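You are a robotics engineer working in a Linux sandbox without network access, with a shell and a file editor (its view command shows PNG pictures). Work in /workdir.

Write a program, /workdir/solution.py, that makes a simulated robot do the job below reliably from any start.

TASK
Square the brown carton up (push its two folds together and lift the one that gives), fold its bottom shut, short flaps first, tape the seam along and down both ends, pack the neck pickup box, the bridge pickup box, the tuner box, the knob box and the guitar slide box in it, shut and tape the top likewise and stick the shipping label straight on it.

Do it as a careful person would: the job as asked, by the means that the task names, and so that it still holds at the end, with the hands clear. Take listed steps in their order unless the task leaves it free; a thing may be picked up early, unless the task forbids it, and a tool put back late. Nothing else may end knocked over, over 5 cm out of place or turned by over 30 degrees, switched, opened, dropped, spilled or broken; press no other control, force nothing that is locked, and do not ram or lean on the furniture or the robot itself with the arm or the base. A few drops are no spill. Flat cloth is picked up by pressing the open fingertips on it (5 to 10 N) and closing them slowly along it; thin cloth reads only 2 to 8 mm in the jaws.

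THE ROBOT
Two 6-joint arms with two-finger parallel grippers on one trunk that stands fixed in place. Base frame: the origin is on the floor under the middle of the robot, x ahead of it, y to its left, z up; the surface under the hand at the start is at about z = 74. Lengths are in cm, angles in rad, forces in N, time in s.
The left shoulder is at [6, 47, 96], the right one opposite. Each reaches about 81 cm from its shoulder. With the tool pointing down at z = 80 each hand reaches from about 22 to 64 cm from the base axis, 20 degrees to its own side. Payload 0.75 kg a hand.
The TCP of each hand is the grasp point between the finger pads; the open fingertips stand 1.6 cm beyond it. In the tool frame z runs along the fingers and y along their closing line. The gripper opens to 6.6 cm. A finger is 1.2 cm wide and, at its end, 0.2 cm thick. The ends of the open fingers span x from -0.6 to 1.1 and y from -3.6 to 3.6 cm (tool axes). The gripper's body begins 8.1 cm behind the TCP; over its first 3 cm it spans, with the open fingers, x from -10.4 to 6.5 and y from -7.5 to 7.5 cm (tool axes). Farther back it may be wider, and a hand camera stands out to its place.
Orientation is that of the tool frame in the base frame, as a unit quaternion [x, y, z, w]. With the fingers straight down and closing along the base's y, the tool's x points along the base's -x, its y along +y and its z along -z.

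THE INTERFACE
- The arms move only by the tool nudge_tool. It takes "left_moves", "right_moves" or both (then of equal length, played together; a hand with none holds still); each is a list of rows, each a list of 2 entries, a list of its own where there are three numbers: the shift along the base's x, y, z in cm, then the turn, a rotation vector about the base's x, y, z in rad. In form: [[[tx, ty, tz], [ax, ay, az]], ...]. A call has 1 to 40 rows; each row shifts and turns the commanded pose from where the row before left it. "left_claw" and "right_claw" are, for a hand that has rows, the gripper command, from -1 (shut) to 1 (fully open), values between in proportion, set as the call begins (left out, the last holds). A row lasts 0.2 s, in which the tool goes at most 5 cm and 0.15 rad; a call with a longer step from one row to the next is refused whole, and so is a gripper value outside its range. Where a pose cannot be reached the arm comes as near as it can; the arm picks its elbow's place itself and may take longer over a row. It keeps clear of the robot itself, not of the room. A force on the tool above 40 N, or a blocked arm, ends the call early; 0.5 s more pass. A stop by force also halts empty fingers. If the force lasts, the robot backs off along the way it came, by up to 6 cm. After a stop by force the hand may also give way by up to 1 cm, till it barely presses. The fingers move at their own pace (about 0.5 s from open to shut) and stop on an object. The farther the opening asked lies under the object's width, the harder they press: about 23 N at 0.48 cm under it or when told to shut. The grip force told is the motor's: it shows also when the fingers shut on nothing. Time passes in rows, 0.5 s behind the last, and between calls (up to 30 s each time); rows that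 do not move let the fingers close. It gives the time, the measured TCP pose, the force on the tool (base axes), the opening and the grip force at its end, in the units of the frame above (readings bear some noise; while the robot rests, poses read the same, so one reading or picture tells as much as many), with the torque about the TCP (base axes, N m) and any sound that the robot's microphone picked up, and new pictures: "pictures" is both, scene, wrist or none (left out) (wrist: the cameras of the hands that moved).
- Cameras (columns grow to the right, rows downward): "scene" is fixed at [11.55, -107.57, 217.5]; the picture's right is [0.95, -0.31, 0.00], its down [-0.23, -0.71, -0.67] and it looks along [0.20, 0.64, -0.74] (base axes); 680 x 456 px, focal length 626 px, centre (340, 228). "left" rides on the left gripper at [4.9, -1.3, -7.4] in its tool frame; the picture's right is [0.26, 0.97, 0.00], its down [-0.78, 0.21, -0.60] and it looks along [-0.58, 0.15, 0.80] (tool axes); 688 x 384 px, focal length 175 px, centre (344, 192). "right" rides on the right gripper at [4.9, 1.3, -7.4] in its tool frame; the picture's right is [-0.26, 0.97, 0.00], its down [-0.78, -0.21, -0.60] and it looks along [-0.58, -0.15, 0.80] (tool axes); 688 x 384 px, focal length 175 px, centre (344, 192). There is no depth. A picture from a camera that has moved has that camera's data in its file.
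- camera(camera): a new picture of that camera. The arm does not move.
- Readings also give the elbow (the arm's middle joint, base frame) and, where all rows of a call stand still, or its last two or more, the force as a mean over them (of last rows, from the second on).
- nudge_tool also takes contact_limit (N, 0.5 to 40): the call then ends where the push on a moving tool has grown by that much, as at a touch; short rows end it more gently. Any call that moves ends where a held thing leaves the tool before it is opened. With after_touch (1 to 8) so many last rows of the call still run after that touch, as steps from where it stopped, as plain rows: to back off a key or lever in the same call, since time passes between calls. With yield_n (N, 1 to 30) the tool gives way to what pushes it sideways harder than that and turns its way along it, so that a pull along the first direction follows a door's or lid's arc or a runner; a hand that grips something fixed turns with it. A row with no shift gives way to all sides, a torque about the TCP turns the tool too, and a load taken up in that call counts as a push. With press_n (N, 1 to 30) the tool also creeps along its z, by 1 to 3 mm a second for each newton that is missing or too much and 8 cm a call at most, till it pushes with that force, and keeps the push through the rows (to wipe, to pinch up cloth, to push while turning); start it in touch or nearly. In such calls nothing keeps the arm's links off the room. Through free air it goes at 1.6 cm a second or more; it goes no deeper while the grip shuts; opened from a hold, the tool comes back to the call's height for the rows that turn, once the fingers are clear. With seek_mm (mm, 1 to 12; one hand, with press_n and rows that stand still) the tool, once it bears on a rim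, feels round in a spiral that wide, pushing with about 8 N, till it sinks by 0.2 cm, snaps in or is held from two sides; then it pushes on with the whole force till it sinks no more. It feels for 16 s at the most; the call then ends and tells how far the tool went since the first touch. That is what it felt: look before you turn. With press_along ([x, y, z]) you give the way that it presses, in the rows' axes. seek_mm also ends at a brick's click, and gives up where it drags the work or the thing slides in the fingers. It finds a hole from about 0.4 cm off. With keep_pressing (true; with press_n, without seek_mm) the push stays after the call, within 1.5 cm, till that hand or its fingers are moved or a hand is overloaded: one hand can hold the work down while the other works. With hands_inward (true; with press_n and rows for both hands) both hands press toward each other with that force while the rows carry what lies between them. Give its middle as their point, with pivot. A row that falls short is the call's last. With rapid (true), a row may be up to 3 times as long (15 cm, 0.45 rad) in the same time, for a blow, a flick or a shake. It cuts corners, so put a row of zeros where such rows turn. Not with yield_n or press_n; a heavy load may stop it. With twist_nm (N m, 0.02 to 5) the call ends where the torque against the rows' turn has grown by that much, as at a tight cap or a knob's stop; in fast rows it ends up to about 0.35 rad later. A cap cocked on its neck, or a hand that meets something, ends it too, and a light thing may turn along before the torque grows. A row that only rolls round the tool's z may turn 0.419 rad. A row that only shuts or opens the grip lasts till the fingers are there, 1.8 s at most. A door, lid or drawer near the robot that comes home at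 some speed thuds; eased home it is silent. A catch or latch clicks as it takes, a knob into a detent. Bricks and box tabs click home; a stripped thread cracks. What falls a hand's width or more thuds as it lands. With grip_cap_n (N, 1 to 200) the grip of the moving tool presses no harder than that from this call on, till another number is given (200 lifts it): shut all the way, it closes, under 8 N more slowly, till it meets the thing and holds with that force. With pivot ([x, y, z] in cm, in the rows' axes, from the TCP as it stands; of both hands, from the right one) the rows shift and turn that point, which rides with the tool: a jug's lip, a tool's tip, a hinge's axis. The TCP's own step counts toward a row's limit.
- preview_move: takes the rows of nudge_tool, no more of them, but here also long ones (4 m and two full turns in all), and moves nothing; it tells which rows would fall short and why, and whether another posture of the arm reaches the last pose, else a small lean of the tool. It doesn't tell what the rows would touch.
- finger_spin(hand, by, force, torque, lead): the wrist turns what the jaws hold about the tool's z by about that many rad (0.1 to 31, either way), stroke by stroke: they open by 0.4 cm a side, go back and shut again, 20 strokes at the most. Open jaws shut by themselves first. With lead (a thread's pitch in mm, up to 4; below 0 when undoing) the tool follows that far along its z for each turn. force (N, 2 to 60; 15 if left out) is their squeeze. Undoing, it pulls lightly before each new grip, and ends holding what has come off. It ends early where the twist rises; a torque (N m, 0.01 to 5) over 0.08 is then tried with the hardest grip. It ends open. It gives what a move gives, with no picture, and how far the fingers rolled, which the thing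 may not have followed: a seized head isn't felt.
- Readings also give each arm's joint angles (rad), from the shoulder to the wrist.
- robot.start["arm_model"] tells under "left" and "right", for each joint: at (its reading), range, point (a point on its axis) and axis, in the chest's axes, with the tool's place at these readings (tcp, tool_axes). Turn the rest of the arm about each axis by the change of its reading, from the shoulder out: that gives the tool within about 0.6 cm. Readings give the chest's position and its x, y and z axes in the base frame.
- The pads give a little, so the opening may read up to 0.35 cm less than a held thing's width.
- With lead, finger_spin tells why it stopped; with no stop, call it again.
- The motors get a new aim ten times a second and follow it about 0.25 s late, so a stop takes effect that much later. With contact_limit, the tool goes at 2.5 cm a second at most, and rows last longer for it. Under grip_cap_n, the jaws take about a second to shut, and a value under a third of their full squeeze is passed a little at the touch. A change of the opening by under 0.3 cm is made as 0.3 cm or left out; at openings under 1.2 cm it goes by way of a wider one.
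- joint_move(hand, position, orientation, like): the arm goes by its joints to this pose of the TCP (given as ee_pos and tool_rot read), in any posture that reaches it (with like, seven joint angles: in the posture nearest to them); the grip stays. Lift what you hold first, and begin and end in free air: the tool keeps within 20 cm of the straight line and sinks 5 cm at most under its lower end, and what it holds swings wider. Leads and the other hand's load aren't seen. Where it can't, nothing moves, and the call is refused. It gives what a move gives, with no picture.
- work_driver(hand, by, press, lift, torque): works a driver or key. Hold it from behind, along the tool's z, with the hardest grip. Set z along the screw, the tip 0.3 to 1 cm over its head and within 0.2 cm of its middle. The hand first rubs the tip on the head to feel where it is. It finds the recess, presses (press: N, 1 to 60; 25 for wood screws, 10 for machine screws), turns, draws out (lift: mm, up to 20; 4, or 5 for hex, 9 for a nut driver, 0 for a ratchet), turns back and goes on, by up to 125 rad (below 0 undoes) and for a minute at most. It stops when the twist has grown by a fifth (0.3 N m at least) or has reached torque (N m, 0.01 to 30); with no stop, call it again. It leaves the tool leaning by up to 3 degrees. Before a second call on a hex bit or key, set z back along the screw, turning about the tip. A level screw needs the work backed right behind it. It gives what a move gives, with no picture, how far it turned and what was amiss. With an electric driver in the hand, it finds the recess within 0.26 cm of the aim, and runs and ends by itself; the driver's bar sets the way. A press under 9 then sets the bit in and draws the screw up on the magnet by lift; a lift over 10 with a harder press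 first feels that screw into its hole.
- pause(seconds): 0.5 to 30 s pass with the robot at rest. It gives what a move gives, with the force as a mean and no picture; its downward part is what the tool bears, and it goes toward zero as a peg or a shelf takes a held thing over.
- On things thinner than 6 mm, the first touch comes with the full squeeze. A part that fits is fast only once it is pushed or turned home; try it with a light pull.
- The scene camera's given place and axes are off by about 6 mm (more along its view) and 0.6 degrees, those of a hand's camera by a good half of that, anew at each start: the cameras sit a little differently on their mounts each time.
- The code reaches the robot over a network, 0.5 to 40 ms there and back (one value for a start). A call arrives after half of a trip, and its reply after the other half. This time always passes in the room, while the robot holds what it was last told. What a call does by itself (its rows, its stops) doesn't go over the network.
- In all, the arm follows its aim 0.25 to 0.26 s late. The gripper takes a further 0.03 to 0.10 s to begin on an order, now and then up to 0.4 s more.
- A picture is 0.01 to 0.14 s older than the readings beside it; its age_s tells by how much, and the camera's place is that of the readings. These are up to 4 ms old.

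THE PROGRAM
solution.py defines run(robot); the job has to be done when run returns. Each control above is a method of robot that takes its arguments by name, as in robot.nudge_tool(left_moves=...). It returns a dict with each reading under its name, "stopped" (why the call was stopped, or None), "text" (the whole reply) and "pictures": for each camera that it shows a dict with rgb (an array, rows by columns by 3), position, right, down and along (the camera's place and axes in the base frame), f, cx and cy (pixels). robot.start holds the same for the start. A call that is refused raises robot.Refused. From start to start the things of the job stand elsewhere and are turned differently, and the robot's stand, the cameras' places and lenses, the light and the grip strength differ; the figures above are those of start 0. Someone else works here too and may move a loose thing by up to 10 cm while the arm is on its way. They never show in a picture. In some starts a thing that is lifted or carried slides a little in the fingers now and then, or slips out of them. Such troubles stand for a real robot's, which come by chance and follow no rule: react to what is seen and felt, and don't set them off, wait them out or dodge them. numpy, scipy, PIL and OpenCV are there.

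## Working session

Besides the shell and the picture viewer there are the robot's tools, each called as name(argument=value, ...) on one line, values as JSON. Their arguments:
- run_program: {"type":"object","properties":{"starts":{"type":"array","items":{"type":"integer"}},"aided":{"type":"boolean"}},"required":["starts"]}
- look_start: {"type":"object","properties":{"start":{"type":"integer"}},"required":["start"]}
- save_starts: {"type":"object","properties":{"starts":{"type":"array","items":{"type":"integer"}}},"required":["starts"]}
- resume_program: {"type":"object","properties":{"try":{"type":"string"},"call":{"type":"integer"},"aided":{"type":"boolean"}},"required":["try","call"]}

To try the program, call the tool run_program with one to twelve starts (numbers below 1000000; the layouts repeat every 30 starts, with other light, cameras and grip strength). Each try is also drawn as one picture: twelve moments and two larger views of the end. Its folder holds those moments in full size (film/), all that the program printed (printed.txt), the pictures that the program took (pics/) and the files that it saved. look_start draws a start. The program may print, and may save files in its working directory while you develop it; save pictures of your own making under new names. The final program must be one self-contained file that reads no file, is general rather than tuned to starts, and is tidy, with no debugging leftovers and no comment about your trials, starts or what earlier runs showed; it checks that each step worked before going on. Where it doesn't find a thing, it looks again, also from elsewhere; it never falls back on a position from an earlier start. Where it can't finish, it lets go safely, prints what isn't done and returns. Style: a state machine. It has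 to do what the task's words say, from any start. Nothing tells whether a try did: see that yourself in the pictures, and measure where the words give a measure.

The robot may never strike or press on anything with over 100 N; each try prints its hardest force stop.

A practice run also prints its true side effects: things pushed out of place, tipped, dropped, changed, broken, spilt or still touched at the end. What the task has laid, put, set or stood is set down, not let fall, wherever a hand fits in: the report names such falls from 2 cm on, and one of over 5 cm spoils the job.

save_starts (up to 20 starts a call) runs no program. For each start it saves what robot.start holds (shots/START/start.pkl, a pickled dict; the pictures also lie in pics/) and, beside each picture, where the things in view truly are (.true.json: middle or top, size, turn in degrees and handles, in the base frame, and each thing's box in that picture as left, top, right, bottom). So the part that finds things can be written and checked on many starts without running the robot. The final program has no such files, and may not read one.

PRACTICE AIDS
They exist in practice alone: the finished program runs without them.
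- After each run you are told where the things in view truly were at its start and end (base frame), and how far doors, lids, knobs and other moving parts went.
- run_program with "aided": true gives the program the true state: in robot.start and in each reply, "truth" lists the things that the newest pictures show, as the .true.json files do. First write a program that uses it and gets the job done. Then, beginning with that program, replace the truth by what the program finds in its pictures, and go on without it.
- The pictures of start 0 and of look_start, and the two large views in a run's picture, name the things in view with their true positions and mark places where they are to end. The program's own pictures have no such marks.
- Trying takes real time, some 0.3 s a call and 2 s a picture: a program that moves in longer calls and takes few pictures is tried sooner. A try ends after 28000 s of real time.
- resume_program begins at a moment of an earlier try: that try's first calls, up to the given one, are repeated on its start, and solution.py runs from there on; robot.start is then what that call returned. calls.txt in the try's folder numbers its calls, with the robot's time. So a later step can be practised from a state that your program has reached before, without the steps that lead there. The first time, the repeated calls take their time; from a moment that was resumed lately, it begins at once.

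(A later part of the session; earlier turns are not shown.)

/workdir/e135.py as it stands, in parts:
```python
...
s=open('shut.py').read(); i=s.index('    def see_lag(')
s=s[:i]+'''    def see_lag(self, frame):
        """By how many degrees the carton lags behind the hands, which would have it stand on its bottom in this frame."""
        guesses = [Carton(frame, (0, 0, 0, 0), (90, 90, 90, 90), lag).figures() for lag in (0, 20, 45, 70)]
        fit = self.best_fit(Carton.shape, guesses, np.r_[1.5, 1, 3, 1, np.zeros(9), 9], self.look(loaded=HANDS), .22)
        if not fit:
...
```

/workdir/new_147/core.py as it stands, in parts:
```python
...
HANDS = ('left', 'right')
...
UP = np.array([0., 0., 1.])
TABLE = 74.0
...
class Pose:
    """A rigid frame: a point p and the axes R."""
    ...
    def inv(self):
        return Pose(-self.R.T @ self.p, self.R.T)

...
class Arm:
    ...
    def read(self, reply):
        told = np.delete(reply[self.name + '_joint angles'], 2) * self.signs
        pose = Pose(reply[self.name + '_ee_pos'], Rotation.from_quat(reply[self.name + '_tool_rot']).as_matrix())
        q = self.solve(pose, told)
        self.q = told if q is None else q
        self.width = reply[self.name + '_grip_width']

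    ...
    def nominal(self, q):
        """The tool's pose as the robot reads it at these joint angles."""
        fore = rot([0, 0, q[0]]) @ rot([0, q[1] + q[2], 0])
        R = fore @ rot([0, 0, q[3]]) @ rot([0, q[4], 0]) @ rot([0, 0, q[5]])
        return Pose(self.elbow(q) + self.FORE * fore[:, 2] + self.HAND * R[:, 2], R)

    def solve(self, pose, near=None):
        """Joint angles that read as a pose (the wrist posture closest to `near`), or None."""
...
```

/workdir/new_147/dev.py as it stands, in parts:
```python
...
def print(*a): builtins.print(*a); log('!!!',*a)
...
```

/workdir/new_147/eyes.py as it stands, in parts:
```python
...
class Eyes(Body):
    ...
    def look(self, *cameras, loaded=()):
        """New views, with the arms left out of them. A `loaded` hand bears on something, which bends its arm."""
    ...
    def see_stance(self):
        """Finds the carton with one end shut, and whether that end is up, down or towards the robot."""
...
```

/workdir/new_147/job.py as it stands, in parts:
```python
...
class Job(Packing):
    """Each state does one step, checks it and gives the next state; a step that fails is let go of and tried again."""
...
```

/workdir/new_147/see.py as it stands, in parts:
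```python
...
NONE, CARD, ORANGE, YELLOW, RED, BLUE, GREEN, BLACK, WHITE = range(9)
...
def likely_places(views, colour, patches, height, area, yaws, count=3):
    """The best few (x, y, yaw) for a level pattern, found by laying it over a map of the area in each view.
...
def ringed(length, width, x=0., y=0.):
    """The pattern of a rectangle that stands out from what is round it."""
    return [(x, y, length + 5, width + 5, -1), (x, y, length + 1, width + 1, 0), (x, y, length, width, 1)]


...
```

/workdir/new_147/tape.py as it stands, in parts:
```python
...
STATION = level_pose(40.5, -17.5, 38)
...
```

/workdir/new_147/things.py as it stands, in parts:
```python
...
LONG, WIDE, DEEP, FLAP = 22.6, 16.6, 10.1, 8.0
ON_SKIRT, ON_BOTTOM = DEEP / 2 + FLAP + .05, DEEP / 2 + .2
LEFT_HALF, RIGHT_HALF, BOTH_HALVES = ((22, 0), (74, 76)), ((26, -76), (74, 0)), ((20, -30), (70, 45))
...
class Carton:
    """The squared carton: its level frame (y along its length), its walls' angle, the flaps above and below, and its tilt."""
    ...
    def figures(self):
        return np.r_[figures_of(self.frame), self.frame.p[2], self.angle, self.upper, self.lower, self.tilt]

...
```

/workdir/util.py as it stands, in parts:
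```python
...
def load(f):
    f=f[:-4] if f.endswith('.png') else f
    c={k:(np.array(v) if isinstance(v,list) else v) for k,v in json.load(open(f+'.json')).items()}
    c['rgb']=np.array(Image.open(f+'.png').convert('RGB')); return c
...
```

View /workdir/v.png

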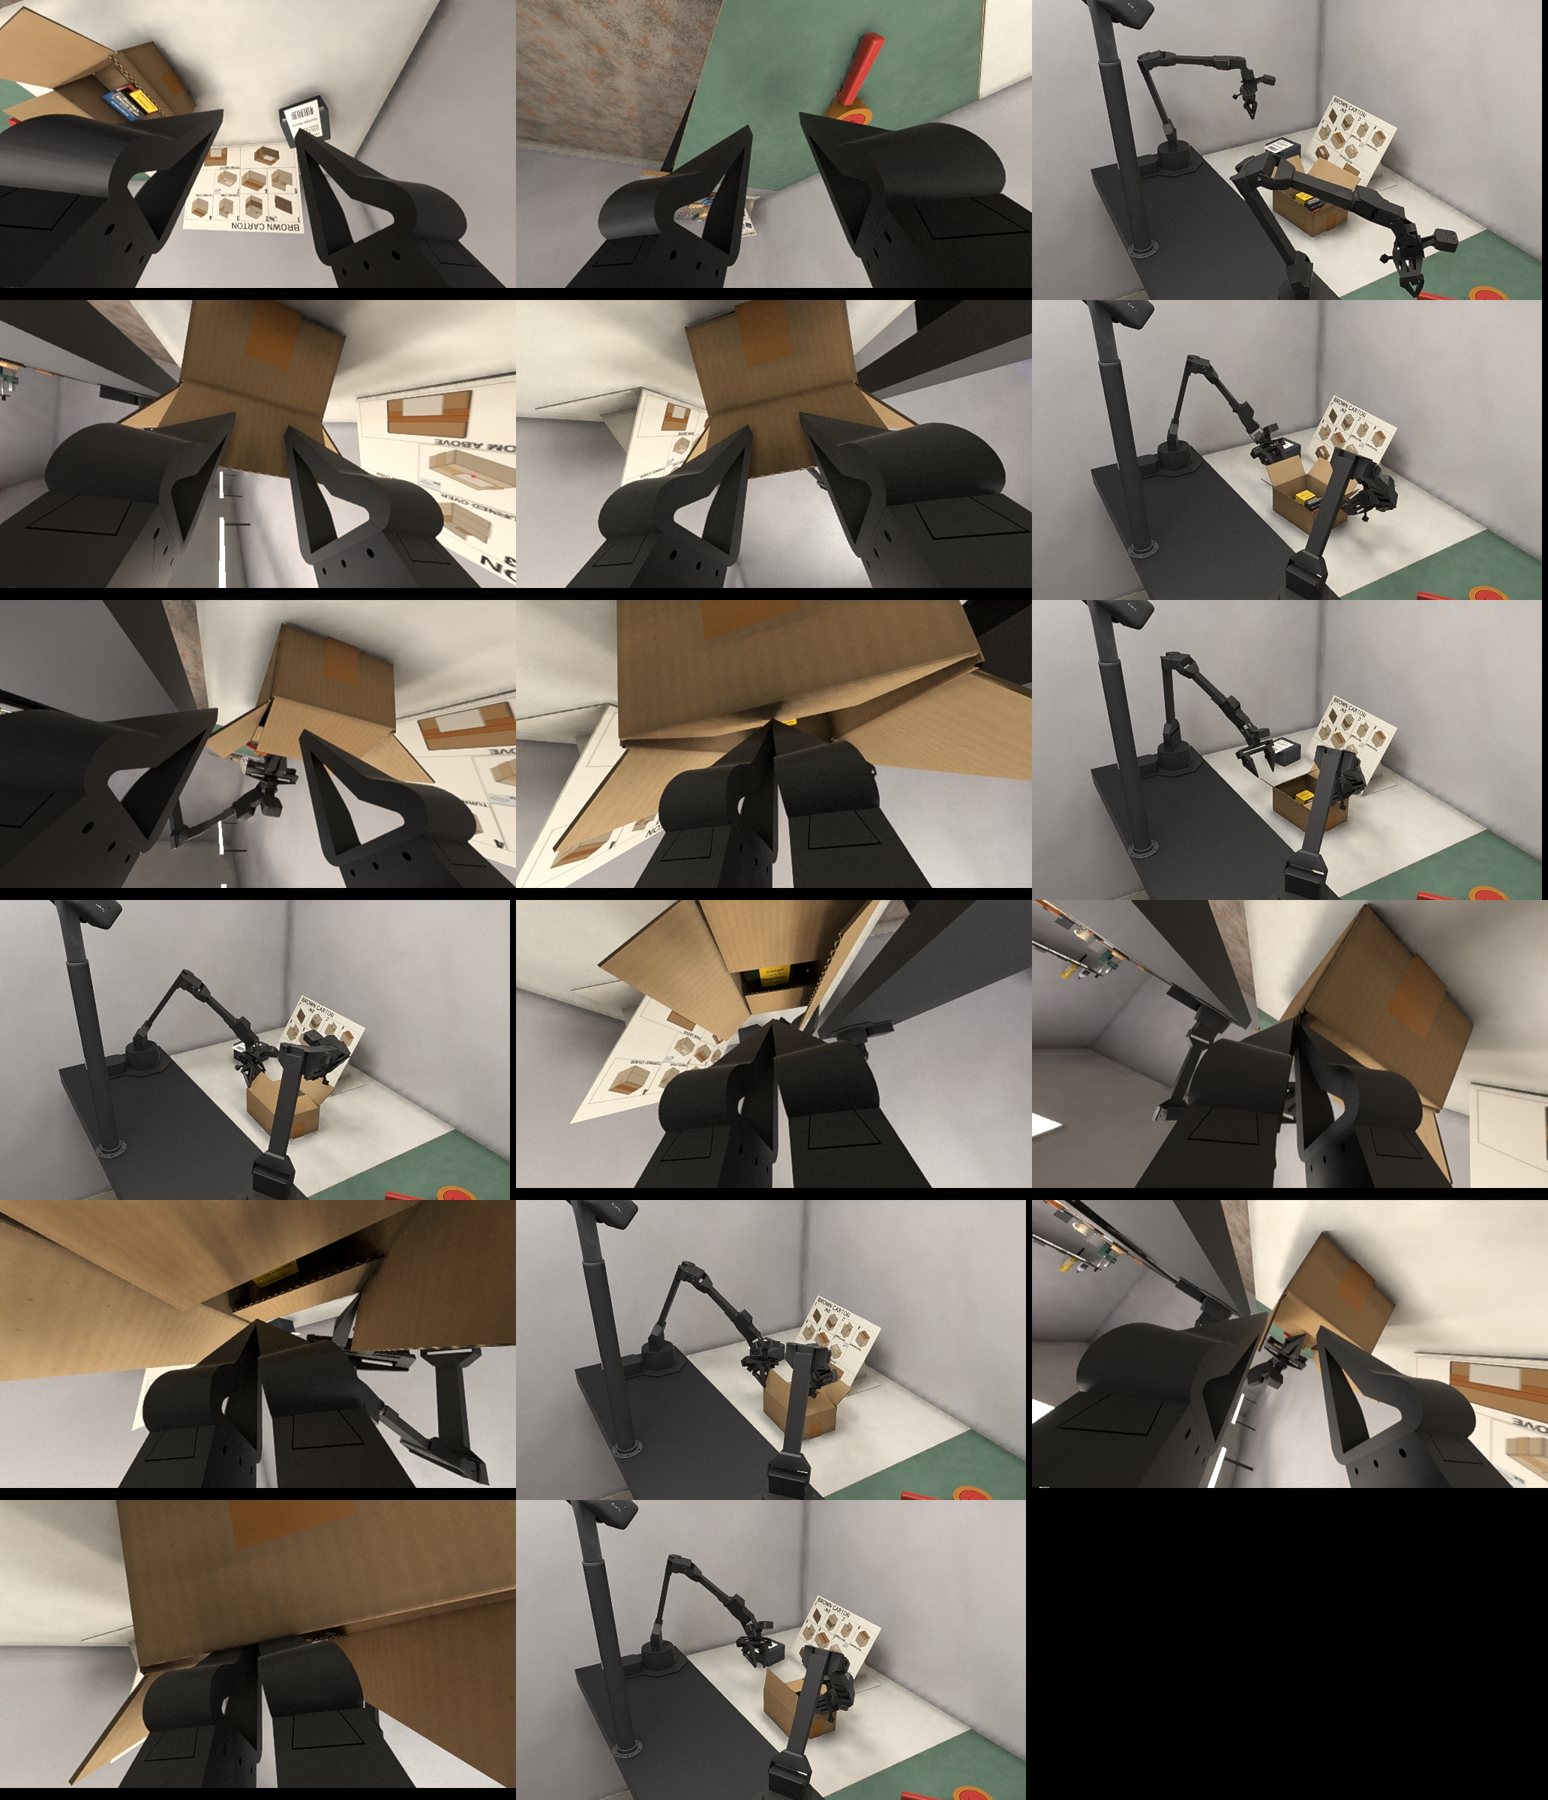

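```bash
cd /workdir && cat new/pack.py new/tape.py; cat new/handle.py
```

```text
# ---------------------------------------------------------------- packing and labelling

FLOOR = -4.5
LABEL_X = -3.6


def nip(y, z, lean, twist):
    """The left hand with its fingers closing upright, pointing along +y, `lean` degrees down and `twist` degrees aside."""
    return place((0, y, z), tool(90, 90 - lean, 90) @ Ry(twist))


class Packing(Taping):
    """`nipped` tells, while the left hand holds the label, its twist on it and the length that stands out of its fingers."""
    nipped = None

    def pack(self, item):
        self.pick(item)
        if self.grasp.R[2, 2] > -np.cos(np.radians(28)):
            self.set_down(item, self.free_spot(item, 22))
            self.pick(item)
        hand, (under, down, end), width, height = item.hand, item.berth, self.span(item), item.size[2]

        def at(y, lean, up):
            return self.carton.frame @ Pose((1, y, FLOOR + under + height - .1 + up), Rx(-SIDE[hand] * lean) @ tool(0, PITCH))
        above = at(SIDE[hand] * 3.5, 4, 15.5 - under)
        self.travel(93.5, **{hand: above}, holding=True)
        self.see_carton('scene', hand)
        for down, end in (down, end), np.negative((down, end)):
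            self.reach(**{hand: [at(*down, 8 - under), at(*down, 4.5 - under / 2)]}, holding=True)
            self.move(**{hand: [at(*down, 1), at(*end, 1)]}, step=.6, free=False, holding=True)
            self.press(hand, 5, rows=6)
            if self.arm[hand].width < width - 1.5:
                raise Slipped('the %s has left the fingers' % item.name)
            if self.carton.frame.local(self.arm[hand].pose.p)[2] < DEEP / 2 - .8:
                break
            self.move(**{hand: at(*end, 8 - under)}, holding=True)
        else:
            raise Failed('the %s does not go down into the carton' % item.name)
        self.grip(**{hand: width + .8})
        self.load = item.pose = None
        self.move(**{hand: [at(*end, 2.5), at(end[0] * .6, end[1], 8 - under), above]}, step=1.5)

    def plan_nip(self):
        """The least twist of the hand at the label that keeps the arm clear of the carton, the robot's stand and the wall."""
        def cost(twist):
            poses = [self.label.pose @ nip(*step, twist) for step in ((-4.1, 0, 12), (-9, .5, 12), (-13, 7, 12))]
            swept = np.vstack([pose(HAND_POINTS) for pose in poses])
            room = clearance(swept, [(self.carton.frame, (WIDE, LONG, DEEP + .5)), STAND])
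            return abs(twist) / 10 + 3 * max(0, 2.5 - room) + 30 * max(0, .15 - min(map(self.left.margin, poses)))
        return min(range(-35, 36, 5), key=cost)

    def peel_label(self):
        """Draws the label off its feeder."""
        def hover(pose):
            self.swing('left', pose @ nip(-9, 6, 25, self.plan_nip()), -1, left_claw=claw(3))
            self.reach(left=pose @ nip(-8, .5, 12, self.plan_nip()))
        self.find(self.label, 'right')
        label, twist = self.close_on(self.label, hover, 'left'), self.plan_nip()
        self.move(left=label @ nip(-7, 0, 12, twist), step=.8)
        for edge in vec(4.15, 4.7, 5.1) + abs(twist) / 120:
            self.reach(left=label @ nip(-edge, 0, 12, twist), step=.8)
            self.grip(left=0, wait=6)
            if self.left.width < .25:
                break
            self.grip(left=3, wait=6)
        else:
            raise Failed('the fingers catch the feeder along with the label')
        for y, z, step in (1.4, .5, .4), (4.9, 2, .6), (8.9, 7, 1):
            self.move(left=label @ nip(-edge - y, z, 12, twist), step=step, free=False)
        self.nipped = twist, 5.7 + edge

    def stick_label(self):
        """Lays the label on the near long flap, free end first, and rubs it down."""
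        self.rest('right', at={'right': self.carton.frame @ from_end('right', 19, 14)})
        box, (twist, length) = self.see_carton('scene', 'right'), self.nipped
        hold = lambda y, z, turn=0: box @ Pose((LABEL_X, 0, 0), Rz(180)) @ nip(-y, z, 22, turn)
        arc = lambda angle: hold(length * np.cos(np.radians(angle)) - 5.7, 5.2 + length * np.sin(np.radians(angle)), twist)
        dab = lambda x, y, z=5.4: box @ place((LABEL_X + x, y, z), tool(75, 40))
        self.move(left=self.left.goal + UP * 4)
        self.swing('left', arc(38) + UP * 3, -1)
        self.reach(left=arc(38) + UP)
        box = self.see_carton()
        self.reach(left=arc(38) + UP)
        self.move(left=[arc(a) for a in (30, 18, 10, 4)], step=.6)
        self.travel(92, right=dab(0, -3, 7), right_claw=-1)
        self.press('right', 8, keep=True)
        self.nipped = None
        self.move(left=arc(4) + UP * .5, left_claw=claw(1.2), wait=5)
        self.move(left=arc(4) + UP * .6 + box.R[:, 1] * 4, step=.6)
        self.move(left=[hold(13.5, 7), hold(13.5, 3.3), hold(11.1, 3.3)], step=1, free=False)
        self.rub('right', dab(0, 5), 6, step=.5)
        for x in (-2.4, 2.4):
            self.move(right=[self.right.goal + UP * 1.2, dab(x, -4.8, 6.4)])
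            self.press('right', 6, rows=6)
            self.rub('right', dab(x, 5), 6, step=.7)
        self.move(right=[dab(0, 4, 8), dab(0, -10, 14)], left=[hold(14, 4), hold(15, 16)])

    def see_label(self):
        """The label's (x, y, yaw) on the carton, or None where it does not show there."""
        box = self.find_carton()
        body = self.carton.shape(self.carton.figures())
        shape = lambda f: np.vstack([body, posed(STICKER, box @ Pose((f[0], f[1], 5.5), Rz(f[2])))])
        fit = self.best_fit(shape, [vec(LABEL_X, 0, 0)], (1.5, 1.5, 8), self.views)
        if fit:
            spots = box(grid((-3, -5, 5.4), (3, 5, 5.4), (7, 11, 1)) @ Rz(fit.figures[2]).T + (*fit.figures[:2], 0))
            white = np.concatenate([likeness(view.at(spots), WHITE) > 0 for view in self.views])
            return fit.figures if white.sum() > .4 * len(white) else None


# ---------------------------------------------------------------- taping

STATION = level_pose(40.5, -17.5, 38)
ROLLER = vec(14, -5, 0)


def upright_gun(y, z, lean):
    """The gun with its roller over the seam, its handle leaning `lean` degrees towards +y."""
    return place((0, y, z), Rx(-lean) @ np.array([[0, 0, -1], [0, -1, 0], [-1, 0, 0.]]), ROLLER)


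class Taping(Carrying):
    taped = False

    def hold_shut(self):
        """Holds both long flaps down with the open left hand."""
        span = lambda z: self.carton.frame @ place((0, 5, z), tool(-90, 38))
        self.swing('left', span(14) + self.carton.frame.R[:, 1] * 10, 1, left_claw=1)
        self.move(left=span(12))
        self.see_carton('scene', 'left')
        self.reach(left=span(11))
        self.move(left=span(5.3), step=.7, free=False)
        self.press('left', 14, keep=True, rows=6)
        self.see_carton('scene', 'left', flaps=(90, 90, 90, 90), loaded=['left'])

    def sight_roller(self):
        """Finds how the gun lies in the hand and the carton under it."""
        carton, held, pivot = self.carton, self.right.pose @ self.grasp.inv(), self.grasp.p
        gun = lambda f: held @ amended(Pose(), f[:6], pivot)
        shape = lambda f: np.vstack([posed(self.gun.faces, gun(f)), carton.shape(f[6:])])
        spread = np.r_[.5, .3, .4, 2, 4, 2, carton.spread(.6, (0, 0, 2, 2))]
        fit = self.best_fit(shape, [np.r_[np.zeros(6), carton.figures()]], spread, self.look(loaded=HANDS))
        if not fit:
            raise Failed('the tape gun is not to be seen in the hand')
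        self.learn(fit)
        carton.adopt(fit.figures[6:])
        self.grasp = gun(fit.figures).inv() @ self.right.pose

    def run_tape(self):
        """Rolls the tape up one end, along the seam and down the other end."""
        at = lambda *where: self.carton.frame @ upright_gun(*where) @ self.grasp
        height = lambda: self.carton.frame.local((self.right.pose @ self.grasp.inv())(ROLLER))[2]
        go = lambda *steps, **how: self.move(right=[at(*step) for step in steps], holding=True, **how)

        def roll(where, force=5, along=-UP, step=.3, wait=0):
            self.rub('right', at(*where), force, along, holding=True, step=step, wait=wait)

        def on_wall(side, start, end, lean):
            along = -side * self.carton.frame.R[:, 1]
            for force in 6, 8, 10:
                self.reach(right=at(side * 13.5, start, lean), step=.6, tries=3 * (side < 0), holding=True)
                self.press('right', force, along, rows=16)
                roll((side * 12.6, end, lean), force - .5, along)
                if re.search(r'heard:.*\brip', self.reply['text']):
                    return
                go((side * 14.3, end, lean), (side * 14.3, start, lean), step=.7)
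            raise Failed('no tape comes off the roll')
        self.move(right=self.right.goal + UP * 15, holding=True)
        self.swing('right', at(-18, 9, -45), 1, holding=True)
        self.load = 'right', self.stow_gun
        self.sight_roller()
        self.reach(right=at(-15.5, .3, -52), holding=True)
        self.sight_roller()
        on_wall(-1, .3, 4, -52)
        go((-13, 6.8, -48), (-11.8, 7.6, -35), (-9.5, 7.4, -12), step=.5, turn=.05)
        self.sight_roller()
        go((-9.3, 7, -10), step=.5)
        self.press('right', 5, rows=8)
        roll((-2.5, 6.4, -2))
        self.make_way()
        roll((8.5, 6.4, 13))
        top = height()
        for y in np.arange(10, 14.1, .6):
            roll((y, height(), 15), step=.2, wait=2)
            if height() < top - .4:
                break
        go((13.2, 6.6, 24), (13.9, 6.2, 42), (14, 5.4, 67), step=.5, turn=.05)
        on_wall(1, 5, .7, 67)
        self.taped = True
        go((14.8, 1.2, 56), step=.6)

    def make_way(self):
        """Moves the left hand off the seam, to hold the carton by the far flap."""
        box, span = self.carton.frame, self.left.goal
        hold = lambda: self.carton.frame @ place((4.9, 7.5, 5.3), tool(-140, 54))
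        self.move(left=[span + UP * 2, span + box.R @ vec(3, 4, 3), hold() + box.R @ vec(1, 1, 2.5)], left_claw=-1)
        self.sight_roller()
        self.reach(left=hold() + UP * 1.2)
        self.press('left', 14, keep=True)

    def stow_gun(self):
        """Lifts the gun, which cuts the tape, takes it back over the carton and lays it down."""
        aloft = lambda y: self.carton.frame @ upright_gun(y, 10.6, np.interp(y, (-18, 5, 16), (-45, 0, 34))) @ self.grasp
        y = np.clip(1.2 * self.carton.frame.local((self.right.pose @ self.grasp.inv())(ROLLER))[1], -18, 16)
        self.move(right=aloft(y), step=1, holding=True)
        self.move(right=[aloft(min(y, 5)), aloft(-18)], holding=True)
        self.move(left=[self.left.goal + UP * 4, self.left.goal + vec(-4, 14, 6)])
        self.swing('right', PARK @ self.grasp + UP * 22, 1, holding=True)
        self.load = 'right', lambda: self.lay_gun(PARK)
        self.lay_gun(PARK)

    def tape_seam(self):
        self.hold_shut()
        self.rest('right')
        self.take_gun([Pose((-4.7, -1.78, -.5), tool(0, 38, 180))], PARK)
        self.run_tape()
        self.stow_gun()

    def tape_cover(self):
        """The shares of the seam and of the upper part of either end wall on which tape shows."""
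        self.travel(100, **{h: self.carton.frame @ from_end(h, 20, 6, 15) for h in HANDS}, left_claw=1, right_claw=1)
        box = self.see_carton(flaps=(90, 90, 90, 90))
        self.move(**{h: box @ from_end(h, 20, 16, 15) for h in HANDS})
        stretches = [(np.linspace((0, -10.3, 5.3), (0, 10.3, 5.3), 20), UP)]
        stretches += [(np.linspace((0, s * 11.3, 4.4), (0, s * 11.3, 2.2), 6), vec(0, s, 0)) for s in (1, -1)]
        shares = []
        for line, normal in stretches:
            seen, taped = np.zeros((2, len(line)), bool)
            for view in self.views:
                if unit(box.local(view.frame().p) - line.mean(0)) @ normal > .25:
                    warmth = view.shades(box(line + np.outer((-.6, .6, -5.5, 5.5), (1, 0, 0))[:, None])) @ (1, 0, -1)
                    card = warmth[2:][np.isfinite(warmth[2:])]
                    lead = warmth[:2].min(0) - (np.median(card) if len(card) else np.nan)
                    seen, taped = seen | np.isfinite(lead), taped | (lead > .12)
            shares.append(taped.sum() / max(seen.sum(), 1))
        return shares


# ---------------------------------------------------------------- moving the gun and the boxes

PARK = Pose((52, -64, TABLE + 2.9), Rz(-50))
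PITCH = 8


class Handling(Eyes):
    """Picks things up and sets them down. `load` is the hand that holds something, and how to set that down."""
    load = grasp = gun_home = None

    def take_gun(self, grasps, bound_for):
        """Grips the gun with that one of the `grasps` which leaves the arm freest here and where the gun is bound for."""
        def ease(grasp):
            holds = [pose @ grasp + UP * z for pose in (self.gun.pose, bound_for) for z in (0, 10)]
            postures = map(self.right.solve, holds)
            return min(.3, *[-1 if q is None else min(self.right.margin(p), q[4]) for p, q in zip(holds, postures)])

        def hover(pose):
            self.grasp = max(grasps, key=ease)
            self.travel(87, right=pose @ self.grasp + UP * 4.5, right_claw=claw(5))
        self.find(self.gun, 'right')
        hold = self.close_on(self.gun, hover, 'right') @ self.grasp
        self.gun_home = self.gun_home or self.gun.pose
        self.gun.tumbled = True
        self.reach(right=[hold + UP * 3.5, hold], step=1)
        self.clamp('right', 1.5, 3, self.gun.name)
        self.load = 'right', lambda: self.lay_gun(PARK)
        self.move(right=[hold + UP * 2, hold + UP * 7], step=1.5, holding=True)

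    def lay_gun(self, spot):
        hold = spot @ self.grasp
        self.travel(84, right=hold + UP * 2, holding=True)
        self.press('right', 5, rows=16)
        self.grip(right=5)
        self.load, self.gun.pose, self.gun.tumbled = None, spot, False
        self.move(right=self.right.goal + UP * 7)

    def move_gun(self, spot):
        self.take_gun([Pose((-4.7, -1.78, .3), tool(0, tilt)) for tilt in (35, 28, 42, 20, 50, 12)], spot)
        self.lay_gun(spot)
        shift, turn = self.spot(self.gun, 'scene', 'right').gap(spot)
        self.rest('right')
        if shift > 3 or turn > .25:
            raise Failed('the tape gun is not where it should lie')

    def plan_grasp(self, item):
        """The plainest untried grasp of a box that is in reach and clear of the rest: the tool pose in the box's frame.

        A skewed grasp reaches farther; the closing fingers turn the box into line.
        """
        arm, height, obstacles = self.arm[item.hand], item.size[2], self.obstacles(item)
        least, best, out = np.inf, None, heading(item.pose.p - arm.shoulder)
        for skew, turn in product((0, -12, 12, -22, 22), (0, 180, 90, 270)):
            length, width = item.size[:2][::-1 if turn % 180 else 1]
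            twist, points = abs(wrap(item.pose.yaw + turn - out)), hand_points(min(6.6, width + 2))
            if twist > 135 or width > 5.7 or skew and best:
                continue
            for along, pitch, lean in product(np.linspace(-1, 1, 5) * (length / 2 - 1.9), (8, 2, 14, -4, 20, -12, 32, 45),
                                              sorted(range(-30, 31, 6), key=abs)):
                cost = twist / 60 + 2 * (width > length) + along ** 2 / 2 + ((pitch - PITCH) / 6) ** 2 + (lean / 8) ** 2
                if cost > least:
                    continue
                depth = .1 + abs(lean) / 40 + abs(pitch - PITCH) / 50
                grasp = Pose(R=Rz(turn)) @ Pose((along, 0, height / 2 - depth), Rz(skew) @ Rx(lean) @ tool(0, pitch))
                grasp += UP * max(0, .35 - height / 2 - grasp(points)[:, 2].min())
                hold, bite = item.pose @ grasp, height / 2 - grasp(TIP)[2] - width / 2 * np.tan(np.radians(abs(lean)))
                if bite < .6 or min(map(arm.margin, (hold, hold + UP * 4, back_off(hold, 8)))) < (.05 if skew else .08):
                    continue
                cost += 30 * max(0, 1.4 - clearance(np.vstack([back_off(hold, by)(points) for by in (0, 2, 4)]), obstacles)) ** 2
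                cost += sum(8 * max(0, 1 - hold.gap(other)[1] / .4) for other in item.tried)
                if cost < least:
                    least, best = cost, grasp
        if not best:
            raise Failed('the %s is out of reach' % item.name)
        return best

    def span(self, item):
        """The width of a box between the fingers."""
        return item.size[np.abs(self.grasp.R[:2, 1]).argmax()]

    def pick(self, item):
        """Takes a box off the table."""
        hand, arm = item.hand, self.arm[item.hand]

        def hover(pose):
            self.grasp = self.plan_grasp(item)
            opening = {hand + '_claw': claw(self.span(item) + 2)}
            self.travel(94 if self.carton else 87, **{hand: back_off(pose @ self.grasp, 8)}, **opening)
            self.reach(**{hand: back_off(pose @ self.grasp, 4.2)}, step=1.5)
        if item.tumbled:
            self.find(item, hand)
        origin = self.close_on(item, hover, hand)
        self.grasp = self.plan_grasp(item)
        hold = origin @ self.grasp
        if hold.gap(arm.goal)[1] > .3:
            hover(origin)
        self.reach(**{hand: back_off(hold, 3.5)}, step=1.5)
        if self.spot(item, 'scene', hand).gap(origin)[0] > 1.5:
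            raise Failed('the %s has moved' % item.name)
        item.tried.append(hold)
        self.move(**{hand: hold}, step=1)
        self.clamp(hand, self.span(item) - .8, self.span(item) + .9, item.name)
        self.load, item.tumbled, item.tried = (hand, lambda: self.set_down(item, origin)), True, []
        self.move(**{hand: [hold + UP * 1.5, back_off(hold, 6)]}, holding=True)

    def set_down(self, item, spot):
        hand, end = item.hand, spot @ self.grasp
        self.travel(94 if self.carton else 88, **{hand: end + UP * 4}, holding=True)
        self.move(**{hand: end + UP * .8}, holding=True)
        self.press(hand, 5, rows=6)
        self.grip(**{hand: self.span(item) + 1.6})
        self.load, item.pose = None, spot
        self.move(**{hand: [back_off(end, 4), back_off(end, 6) + UP * 5]})

    def free_spot(self, item, inner, shunned=None):
        """The nearest free spot for the held box: in easy reach, at least `inner` cm to its side, off the `shunned` points."""
        arm, side, obstacles = self.arm[item.hand], SIDE[item.hand], self.obstacles(item)
        points, view = hand_points(min(6.6, self.span(item) + 2)), self.look('scene')[0]
        least, best = np.inf, None
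        for x, y, turn in grid((36, inner, -60), (60, 56, 60), 13):
            p = vec(x, y * side, item.pose.p[2])
            spot = Pose(p, Rz(heading(p - arm.shoulder) + turn - heading(-self.grasp.R[:, 0])))
            cost = np.linalg.norm(p - item.pose.p) / 10 + (turn / 40) ** 2 + max(0, np.linalg.norm((p - arm.shoulder)[:2]) - 53)
            if cost > least or (item.corners(spot)[:, 1] * side).min() < inner or arm.margin(spot @ self.grasp + UP * 4) < .08:
                continue
            swept = np.vstack([back_off(spot @ self.grasp, by)(points) for by in (0, 4)])
            cost += 10 * max(0, 3 - clearance(item.corners(spot, 4), obstacles)) + 30 * max(0, 1.4 - clearance(swept, obstacles))
            cost += 0 if shunned is None else 10 * max(0, 2.5 - clearance(shunned, [(spot, item.size)]))
            cost += (view.at(item.corners(spot, 4) * (1, 1, 0) + TABLE * UP).mean(1) < -1.1).sum() / 4
            if cost < least:
                least, best = cost, spot
        if not best:
            raise Failed('there is no room for the %s' % item.name)
        return best

    def move_aside(self, item, inner, shunned):
        self.pick(item)
        self.set_down(item, self.free_spot(item, inner, shunned))
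        self.spot(item, 'scene', item.hand)
        item.tumbled = False
        self.rest(item.hand)
```

```bash
cd /workdir && sed -n '/^class Body/,/def press/p' new/core.py; ls -d runs/1[2-4]* | sed 's/_start.*//' | uniq -c | tr '\n' ' '
```

```text
class Body:
    """Both arms, moved by target poses."""
    STILL = [[0, 0, 0], [0, 0, 0]]

    def __init__(self, robot):
        self.robot = robot
        self.arm = {h: Arm(h) for h in HANDS}
        self.left, self.right = self.arm['left'], self.arm['right']
        self.take(robot.start)
        for arm in self.arm.values():
            arm.reset()

    def take(self, reply):
        self.reply = reply
        for arm in self.arm.values():
            arm.read(reply)
        return reply

    def nudge(self, **args):
        """One call of the tool; raises Failed where it was cut short."""
        self.take(self.robot.nudge_tool(**args))
        short = re.findall(r'short by ([\d.]+) cm and ([\d.]+) rad', self.reply['text'])
        why = self.reply['stopped'] or any(float(cm) > 2 or float(rad) > .1 for cm, rad in short) and 'a pose is out of reach'
        if why:
            for h in HANDS:
                if h + '_moves' in args:
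                    self.arm[h].reset()
            raise (Slipped if 'left the tool' in why else Failed)(why)

    def move(self, left=None, right=None, step=2.5, turn=0.11, free=True, wait=0, holding=False, **args):
        """Goes through a pose or a list of poses per hand.

        With `free` false the hand may bear on something, and what it falls short is kept as a push.
        """
        paths = {h: p if isinstance(p, list) else [p] for h, p in zip(HANDS, (left, right)) if p is not None}
        legs = max(map(len, paths.values()))
        paths = {h: [self.arm[h].goal] + p + p[-1:] * (legs - len(p)) for h, p in paths.items()}
        dense = {h: [] for h in paths}
        for i in range(legs):
            gaps = [p[i].gap(p[i + 1]) for p in paths.values()]
            n = int(np.ceil(max(max(d / step, a / turn, 1e-6) for d, a in gaps)))
            for h, p in paths.items():
                dense[h] += [p[i].toward(p[i + 1], (k + 1) / n) for k in range(n)]
        for h in dense:
            dense[h] = self.arm[h].follow(dense[h] + dense[h][-1:] * wait)
        done = 0
        while done < len(dense[h]):
            before = {h: self.arm[h].q for h in dense}
            try:
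                self.nudge(**{h + '_moves': self.arm[h].rows(p[done:done + 40]) for h, p in dense.items()}, **args)
                done += 40
            except Slipped as why:
                if holding:
                    raise
                done += int(re.search(r'row (\d+)', str(why)).group(1))
        if free:
            for h in dense:
                self.arm[h].relearn(before[h])

    def reach(self, left=None, right=None, tolerance=0.2, tries=3, **args):
        """A free move, corrected until the hands are within `tolerance` of their last poses, or get no nearer."""
        self.move(left, right, **args)
        ends = {h: p[-1] if isinstance(p, list) else p for h, p in zip(HANDS, (left, right)) if p is not None}
        last = dict.fromkeys(ends, np.inf)
        for _ in range(tries):
            off = {h: max(np.divide(self.arm[h].pose.gap(p), (tolerance, .025))) for h, p in ends.items()}
            ends, last = {h: p for h, p in ends.items() if 1 < off[h] < max(2, .8 * last[h])}, off
            if ends:
                self.move(**ends, holding=args.get('holding', False))

    def travel(self, height, left=None, right=None, **args):
        """Up to `height` (of the fingertips), across by the joints, and down to the poses."""
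        paths = {}
        for h, end in zip(HANDS, (left, right)):
            if end is None:
                continue
            arm = self.arm[h]
            qa, qb = arm.joints(arm.raised(arm.goal, height), arm.q), arm.joints(arm.raised(end, height))
            if qa is None or qb is None:
                raise Failed('the %s hand cannot reach %s' % (h, end.p.round()))
            across = [arm.forward(qa + (qb - qa) * t) for t in np.linspace(0, 1, 7)]
            paths[h] = [arm.raised(p, height) for p in across] + [end]
        self.move(step=4, turn=0.13, **paths, **args)

    def swing(self, hand, pose, bend, **args):
        """Goes by the joints to a pose, with the wrist bent down (1) or up (-1)."""
        arm = self.arm[hand]
        start, end = arm.aim, arm.solve(pose)
        end = end if end is None else arm.joints(pose, end if bend > 0 else arm.flipped(end))
        if end is None:
            raise Failed('the %s hand cannot reach %s' % (hand, pose.p.round()))
        if start[4] * end[4] < 0:
            before, after = (np.r_[(start + end)[:3] / 2, 0, side * .45, end[3] + end[5]] for side in (-bend, bend))
            self.sweep(hand, start, before, **args)
            goal = arm.nominal(after)
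            turn, like = Rotation.from_matrix(goal.R).as_quat(), np.insert(after * arm.signs, 2, 0)
            self.take(self.robot.joint_move(hand=hand, position=goal.p.tolist(), orientation=turn.tolist(), like=like.tolist()))
            arm.reset()
            start = arm.q
        self.sweep(hand, start, end, **args)

    def sweep(self, hand, start, end, **args):
        shares = np.linspace(0, 1, 2 + int(np.abs(end - start).max() / .35))[1:]
        self.move(**{hand: [self.arm[hand].forward(start + (end - start) * t) for t in shares]}, step=4, turn=.13, **args)

    def grip(self, wait=4, **claws):
        """Sets the openings (cm; 0 shuts) of the named hands, which stay where they are."""
        args = {k: claws.pop(k) for k in list(claws) if k not in HANDS}
        for h, width in claws.items():
            args[h + '_claw'] = claw(width)
            args[h + '_moves'] = [self.STILL] * wait
        self.nudge(**args)

    def clamp(self, hand, least, most, what):
        """Shuts a hand on a thing that is between so many cm wide."""
        self.grip(**{hand: 0}, wait=6)
        if not least < self.arm[hand].width < most:
            raise Failed('the %s hand did not get the %s' % (hand, what))

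    def press(self, hand, force, along=-UP, rows=12, keep=False):
     12 runs/120       3 runs/121       1 runs/122       1 runs/123       1 runs/124       1 runs/125       1 runs/126       1 runs/127       1 runs/128       1 runs/129       1 runs/130       1 runs/131       1 runs/132       1 runs/133       1 runs/134       1 runs/135       1 runs/136       1 runs/137       1 runs/138      12 runs/139       1 runs/140       3 runs/141       1 runs/142       1 runs/143       1 runs/144       1 runs/145      12 runs/146      12 runs/147 
```

```bash
cd /workdir && ls runs/120_start100; for d in runs/120_start10[0-3]; do grep -E "flip:" $d/trace.txt | grep -v close_in | cut -c1-200; echo; done | head -50
```

```text
calls.txt
film
film.png
pics
printed.txt
solution.py



grep: runs/120_start100/trace.txt: No such file or directory
grep: runs/120_start101/trace.txt: No such file or directory
grep: runs/120_start102/trace.txt: No such file or directory
grep: runs/120_start103/trace.txt: No such file or directory
```

```bash
cd /workdir && cat > t_st.py <<'E'
import os; os.environ['OPENBLAS_NUM_THREADS']='1'
import sys,json,glob,pickle,numpy as np,time
from PIL import Image
src=''.join(open('new/%s.py'%n).read() for n in 'core see things eyes handle square shut tape pack job'.split())
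exec(src)
np.set_printoptions(precision=1,suppress=True,linewidth=200)
D=pickle.load(open('runs/146_start105/data.pkl','rb'))
def pic(run,n,c):
    j=json.load(open(f'runs/{run}/pics/{n:03d}_{c}.json')); j['rgb']=np.array(Image.open(f'runs/{run}/pics/{n:03d}_{c}.png').convert('RGB')); return j
class R: start=D['start']; Refused=Exception
def views(b,run,ns):
    """views with the arms' joints solved from the cameras' poses"""
    P={c:pic(run,n,c) for c,n in ns.items()}
    for h in HANDS:
        if h in P:
            a=b.arm[h]; s=D['start']['pictures'][h]; cam0=Pose(s['position'],np.array([s[k] for k in('right','down','along')]).T)
            a.read(D['start']); mount=a.nominal(a.q).inv()@cam0
            cam=Pose(P[h]['position'],Rotation.from_matrix(np.array([P[h][k] for k in('right','down','along')]).T).as_matrix())
            a.q=a.solve(cam@mount.inv())
    class Rb:
        def camera(s,camera): return {'pictures':{camera:P[camera]}}
    b.robot=Rb()
def job(run):
    b=Job(R()); views(b,run,dict(left=0,right=0,scene=0)); b.look(); return b
if __name__=='__main__':
    run='147_start135'; b=job(run)
    for n in (308,318,328):
        views(b,run,dict(left=n,right=n+1,scene=n+2)); b.carton=Carton(STATION+UP*ON_SKIRT,(90,)*4,(0,)*4)
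        V=b.look()
        print(likely_places(V, CARD, ringed(WIDE, LONG), TABLE + 15, BOTH_HALVES, np.arange(-60, 61, 15), 2), likely_places(V[2:], CARD, ringed(WIDE, LONG), TABLE + 15, BOTH_HALVES, np.arange(-60, 61, 15), 2))
        t=time.time()
        try: b.see_stance(); print(b.carton.figures(),time.time()-t)
        except Failed as e: print(e)
E
grep -n "def solve" -A22 new/core.py; grep -n "BOTH_HALVES\|^ON_\|ON_SKIRT =" new/things.py new/core.py | head; python3 t_st.py
```

```text
185:    def solve(self, pose, near=None):
186-        """Joint angles that read as a pose (the wrist posture closest to `near`), or None."""
187-        w = pose.p - self.HAND * pose.R[:, 2] - self.shoulder
188-        c = (w @ w - self.UPPER ** 2 - self.FORE ** 2) / (2 * self.UPPER * self.FORE)
189-        if abs(c) > 1.1:
190-            return None
191-        yaw, e = np.arctan2(w[1], w[0]), np.arccos(np.clip(c, -1, .985))
192-        a = np.arctan2(np.hypot(w[0], w[1]), w[2]) - np.arctan2(self.FORE * np.sin(e), self.UPPER + self.FORE * np.cos(e))
193-        M = (rot([0, 0, yaw]) @ rot([0, a + e, 0])).T @ pose.R
194-        q = vec(yaw, a - self.BEND, e + self.BEND, np.arctan2(M[1, 2], M[0, 2]),
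195-                np.arccos(np.clip(M[2, 2], -1, 1)), np.arctan2(M[2, 1], -M[2, 0]))
196-        if near is None:
197-            return q
198-        return min((near + wrap(x - near, 2 * np.pi) for x in (q, self.flipped(q))), key=lambda x: np.abs(x - near).sum())
199-
200-    @staticmethod
201-    def flipped(q):
202-        """The posture with the same pose and the wrist bent the other way."""
203-        return wrap(q * [1, 1, 1, 1, -1, 1] + [0, 0, 0, np.pi, 0, np.pi], 2 * np.pi)
204-
205-    def drift(self, q):
206-        return kinship(q, self.postures)[0] @ self.drifts
207-
new/things.py:6:ON_SKIRT, ON_BOTTOM = DEEP / 2 + FLAP + .05, DEEP / 2 + .2
new/things.py:7:LEFT_HALF, RIGHT_HALF, BOTH_HALVES = ((22, 0), (74, 76)), ((26, -76), (74, 0)), ((20, -30), (70, 45))
new/things.py:62:                         BOTH_HALVES, (-140, -39, 5), 4)
[array([ 38.,   7., -60.]), array([40. , 10.5, 60. ])] [array([ 38.5, -20. ,   0. ]), array([41.5,  3. , 15. ])]
the carton is not to be seen
[array([ 37.5,   7. , -60. ]), array([41.,  9., 60.])] [array([41.5,  3. , 15. ]), array([ 38.5, -19.5,   0. ])]
the carton is not to be seen
[array([ 37.5,   7. , -60. ]), array([40.5, 10. , 60. ])] [array([ 38.5, -19.5,   0. ]), array([ 38.5, -23.5,   0. ])]
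the carton is not to be seen
```

```bash
cd /workdir && grep -l "flip:" runs/*/trace.txt | sed 's/runs.//;s/.trace.txt//' | sort -n | tail -32 | tr '\n' ' '; echo; for d in $(grep -l "flip:" runs/*/trace.txt | sort -t/ -k2 -n | tail -22 | head -3); do grep -E "flip:" $d | grep -v "close_in\|^see" | cut -c1-200; echo; done | head -40
```

```text
114_start50 114_start52 114_start60 114_start62 114_start63 114_start64 114_start65 114_start67 114_start75 117_start50 117_start52 117_start60 117_start68 117_start69 117_start70 117_start71 117_start72 117_start73 117_start76 117_start77 117_start78 121_start106 121_start107 121_start110 125_start110 126_start110 127_start68 128_start76 135_start110 136_start110 137_start110 138_start110 
252 419 turn_over:2019>flip:1630  l[-0.3 10.  -0.3]>[ 0.5 -0.3  2.2] F[ -1   1 -14] w0.0 r[ -0.8 -12.8   3.9]>[-1.4  3.1 -0.3] F[ 14 -11  -1] w6.6 [ 41.3 -19.   90.7] y35.5 t6 w90 [90 90 90 90]
253 424 turn_over:2019>flip:1631  l[19.9 22.4  1.6]>[-2.2 -2.1  0.3] F[-7 14  2] w0.0 r[5.5 4.1 3.5]>[-1.6  2.1  0.1] F[  8 -11  -4] w6.6 [43.1  0.3 91.5] y-1.7 t1 w90 [90 90 90 90]
254 433 turn_over:2019>flip:1632  l[21.6 21.5  7.2]>[-2.4 -2.5  0.2] F[12  9 -6] w0.0 r[6.  4.5 5.8]>[-1.1  1.5  0.2] F[ -3 -11  -6] w6.6 [42.9  0.8 92.8] y-3.6 t45 w90 [0 0 ? ?]
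255 435 turn_over:2019>flip:1632  l[20.  22.3  7.9]>[-2.3 -2.2 -0. ] F[11  8 -5] w0.0 r[5.3 4.6 5.6]>[-1.2  1.9  0.6] F[ 9 -7 -7] w6.6 [41.4  0.8 92.3] y-3.3 t40 w90 [0 0 ? ?]
259 438 turn_over:2019>flip:1634  l[18.2 23.1  7.6]>[-1.9 -1.7 -0.1] F[ 9  8 -4] w0.0 r[5.1 4.2 5.3]>[-1.9  2.3  0.7] F[ 8 -8 -8] w6.6 [40.6  0.1 92.2] y0.2 t22 w90 [0 0 -0 1]
260 440 turn_over:2019>flip:1636  l[18.7 23.4 -3.4]>[-2.1 -2.2  0.1] F[-7 17  6] w0.0 r[ 4.9  4.9 -4.6]>[-1.4  1.9 -0.2] F[ -9 -17  10] w6.6 [40.5  0.5 81.9] y-2.3 t18 w90 [0 0 -0 1]
261 442 turn_over:2019>flip:1638  l[ 0.6 11.8  2. ]>[-2.1 -2.3 -0. ] F[-5 17  5] w0.0 r[  0.6 -11.4   0.5]>[-1.3  1.9  0. ] F[ -9 -16   9] w6.6 [40.8  0.5 79.6] y-3.5 t2 w90 [0 0 -0 1]
262 444 flip:1639>open_out:1597  l[-1.7 12.9  2.9]>[ 0.3  0.4 -0.4] F[ 6 -4 -8] w0.0 r[ -0.8 -13.5   1.4]>[ 0.1  0.2 -0.3] F[ 5  2 -8] w6.6 [38.8  0.1 79.3] y-1.3 t1 w90 [0 0 -0 1]
266 446 flip:1639>open_out:1599  l[-0.1 15.3 14.8]>[0.1 0.  0.2] F[-1  0 -5] w0.0 r[  0.  -15.2  14.6]>[-0.  -0.1  0.4] F[ 7  2 -4] w6.6 [38.8  0.1 79.3] y-1.3 t1 w90 [0 0 -0 1]

292 458 turn_over:2019>flip:1630  l[ 0.6 10.  -0.5]>[-0.2 -0.8  2.4] F[  0   0 -13] w0.0 r[ -0.7 -13.1   3.8]>[-1.5  3.3 -0.2] F[ 17 -12  -3] w6.6 [ 41.4 -18.5  90.6] y32.2 t6 w90 [90 90 90 90]
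293 463 turn_over:2019>flip:1631  l[18.9 22.6  1.3]>[-2.2 -2.2  0.6] F[-5 13  1] w0.0 r[5.  3.7 3.2]>[-1.7  2.2  0.4] F[  8 -10  -5] w6.6 [42.6  0.1 91.3] y-2.3 t0 w90 [90 90 90 90]
294 472 turn_over:2019>flip:1632  l[21.  21.8  6.8]>[-2.7 -2.8  0.6] F[11  8 -7] w0.0 r[5.7 4.1 5.6]>[-1.3  1.5  0.3] F[ -2 -11  -6] w6.6 [43.   0.8 92.5] y-2.9 t39 w90 [0 -0 ? ?]
295 474 turn_over:2019>flip:1632  l[19.4 22.5  7.5]>[-2.7 -2.5  0.4] F[12  9 -5] w0.0 r[4.9 4.1 5.4]>[-1.4  1.9  0.8] F[ 8 -7 -8] w6.6 [41.5  0.7 92. ] y-3.0 t34 w90 [0 -0 ? ?]
299 477 turn_over:2019>flip:1634  l[17.5 23.3  7. ]>[-2.1 -2.   0.5] F[10  9 -5] w0.0 r[4.7 3.9 5.1]>[-2.   2.3  0.9] F[ 9 -9 -8] w6.6 [40.5  0.1 91.6] y-0.2 t19 w90 [0 -0 1 -0]
300 480 turn_over:2019>flip:1636  l[18.  23.5 -3.7]>[-2.4 -2.5  0.4] F[-6 19  6] w0.0 r[ 4.6  4.4 -4.6]>[-1.7  1.9 -0.3] F[ -7 -16  11] w6.6 [40.5  0.5 81.6] y-2.3 t15 w90 [0 -0 1 -0]
301 482 turn_over:2019>flip:1638  l[ 0.7 12.   1.5]>[-2.2 -2.5  0.5] F[-5 18  6] w0.0 r[  1.  -11.4   0.7]>[-1.7  1.9 -0.2] F[ -9 -18  10] w6.6 [40.7  0.4 79.3] y-3.0 t0 w90 [0 -0 1 -0]
302 483 flip:1639>open_out:1597  l[-1.5 13.2  2.6]>[-0.   0.1 -0.1] F[ 6 -3 -8] w0.0 r[ -0.5 -13.4   1.3]>[-0.2  0.  -0.3] F[ 5  4 -8] w6.6 [39.1 -0.  79.2] y-0.8 t0 w90 [0 -0 1 -0]
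306 485 flip:1639>open_out:1599  l[ 0.2 15.4 14.5]>[-0.2 -0.1  0.5] F[ 0  0 -5] w0.0 r[ -0.2 -15.4  14.7]>[0.2 0.1 0.3] F[ 0  2 -6] w6.6 [39.1  0.  79.2] y-0.8 t0 w90 [0 -0 1 -0]

276 443 turn_over:2019>flip:1630  l[ 0.2 10.   0.1]>[ 0.1 -0.5  1.8] F[  0  -1 -13] w0.0 r[ -0.7 -12.9   3.7]>[-1.5  3.2 -0.1] F[ 17 -12  -4] w6.6 [ 41.2 -19.1  90.8] y34.1 t4 w90 [90 90 90 90]
277 447 turn_over:2019>flip:1631  l[19.6 22.4  1.9]>[-2.  -2.1  0. ] F[-6 12  3] w0.0 r[5.5 4.1 3.1]>[-1.5  1.9  0.5] F[  8 -10  -5] w6.6 [42.9  0.1 91.3] y-1.2 t2 w90 [90 90 90 90]
278 456 turn_over:2019>flip:1632  l[21.4 21.3  7.3]>[-2.4 -2.4  0.1] F[12  7 -6] w0.0 r[6.1 4.2 5.6]>[-1.1  1.5  0.4] F[ -2 -10  -6] w6.6 [42.8  0.7 93. ] y-4.4 t38 w90 [0 -0 ? ?]
279 458 turn_over:2019>flip:1632  l[19.9 22.2  8.1]>[-2.4 -2.2 -0.2] F[10  8 -3] w0.0 r[5.5 4.3 5.4]>[-1.3  1.8  0.8] F[ 8 -7 -8] w6.6 [41.3  0.8 92.5] y-3.8 t45 w90 [0 -0 ? ?]
283 460 turn_over:2019>flip:1634  l[18.5 22.7  7.9]>[-1.9 -1.8 -0.2] F[10  7 -4] w0.0 r[5.3 3.9 5.2]>[-1.8  2.2  1. ] F[ 9 -8 -9] w6.6 [40.7  0.3 92.2] y-0.6 t36 w90 [0 1 0 ?]
284 463 turn_over:2019>flip:1636  l[19.1 23.  -2.9]>[-2.2 -2.3 -0.2] F[-8 20  7] w0.0 r[ 5.6  4.2 -4.2]>[-1.9  1.8 -0.5] F[ -8 -15  11] w6.6 [41.   0.5 82.6] y-2.1 t25 w90 [0 1 ? 1]
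285 465 turn_over:2019>flip:1638  l[ 1.1 11.8  2.8]>[-2.1 -2.3 -0.6] F[-10  22  11] w0.0 r[  1.6 -11.4   1.4]>[-2.   1.9 -0.8] F[ -8 -16  13] w6.6 [41.   0.4 81.1] y-2.6 t14 w90 [0 1 ? 1]
286 467 flip:1639>open_out:1597  l[-1.  13.1  3.5]>[-0.   0.2 -0.7] F[ 7 -3 -8] w0.0 r[ -0.5 -13.4   1.3]>[ 0.1  0.1 -0.1] F[ 5  2 -8] w6.6 [39.7  0.3 79.2] y-1.0 t0 w90 [0 1 0 1]
290 469 flip:1639>open_out:1599  l[-0.2 15.3 14.6]>[ 0.2 -0.   0.4] F[-1  0 -6] w0.0 r[  0.1 -15.3  14.4]>[-0.1 -0.   0.6] F[ 6  3 -5] w6.6 [39.7  0.3 79.2] y-1.0 t0 w90 [0 1 0 1]
```

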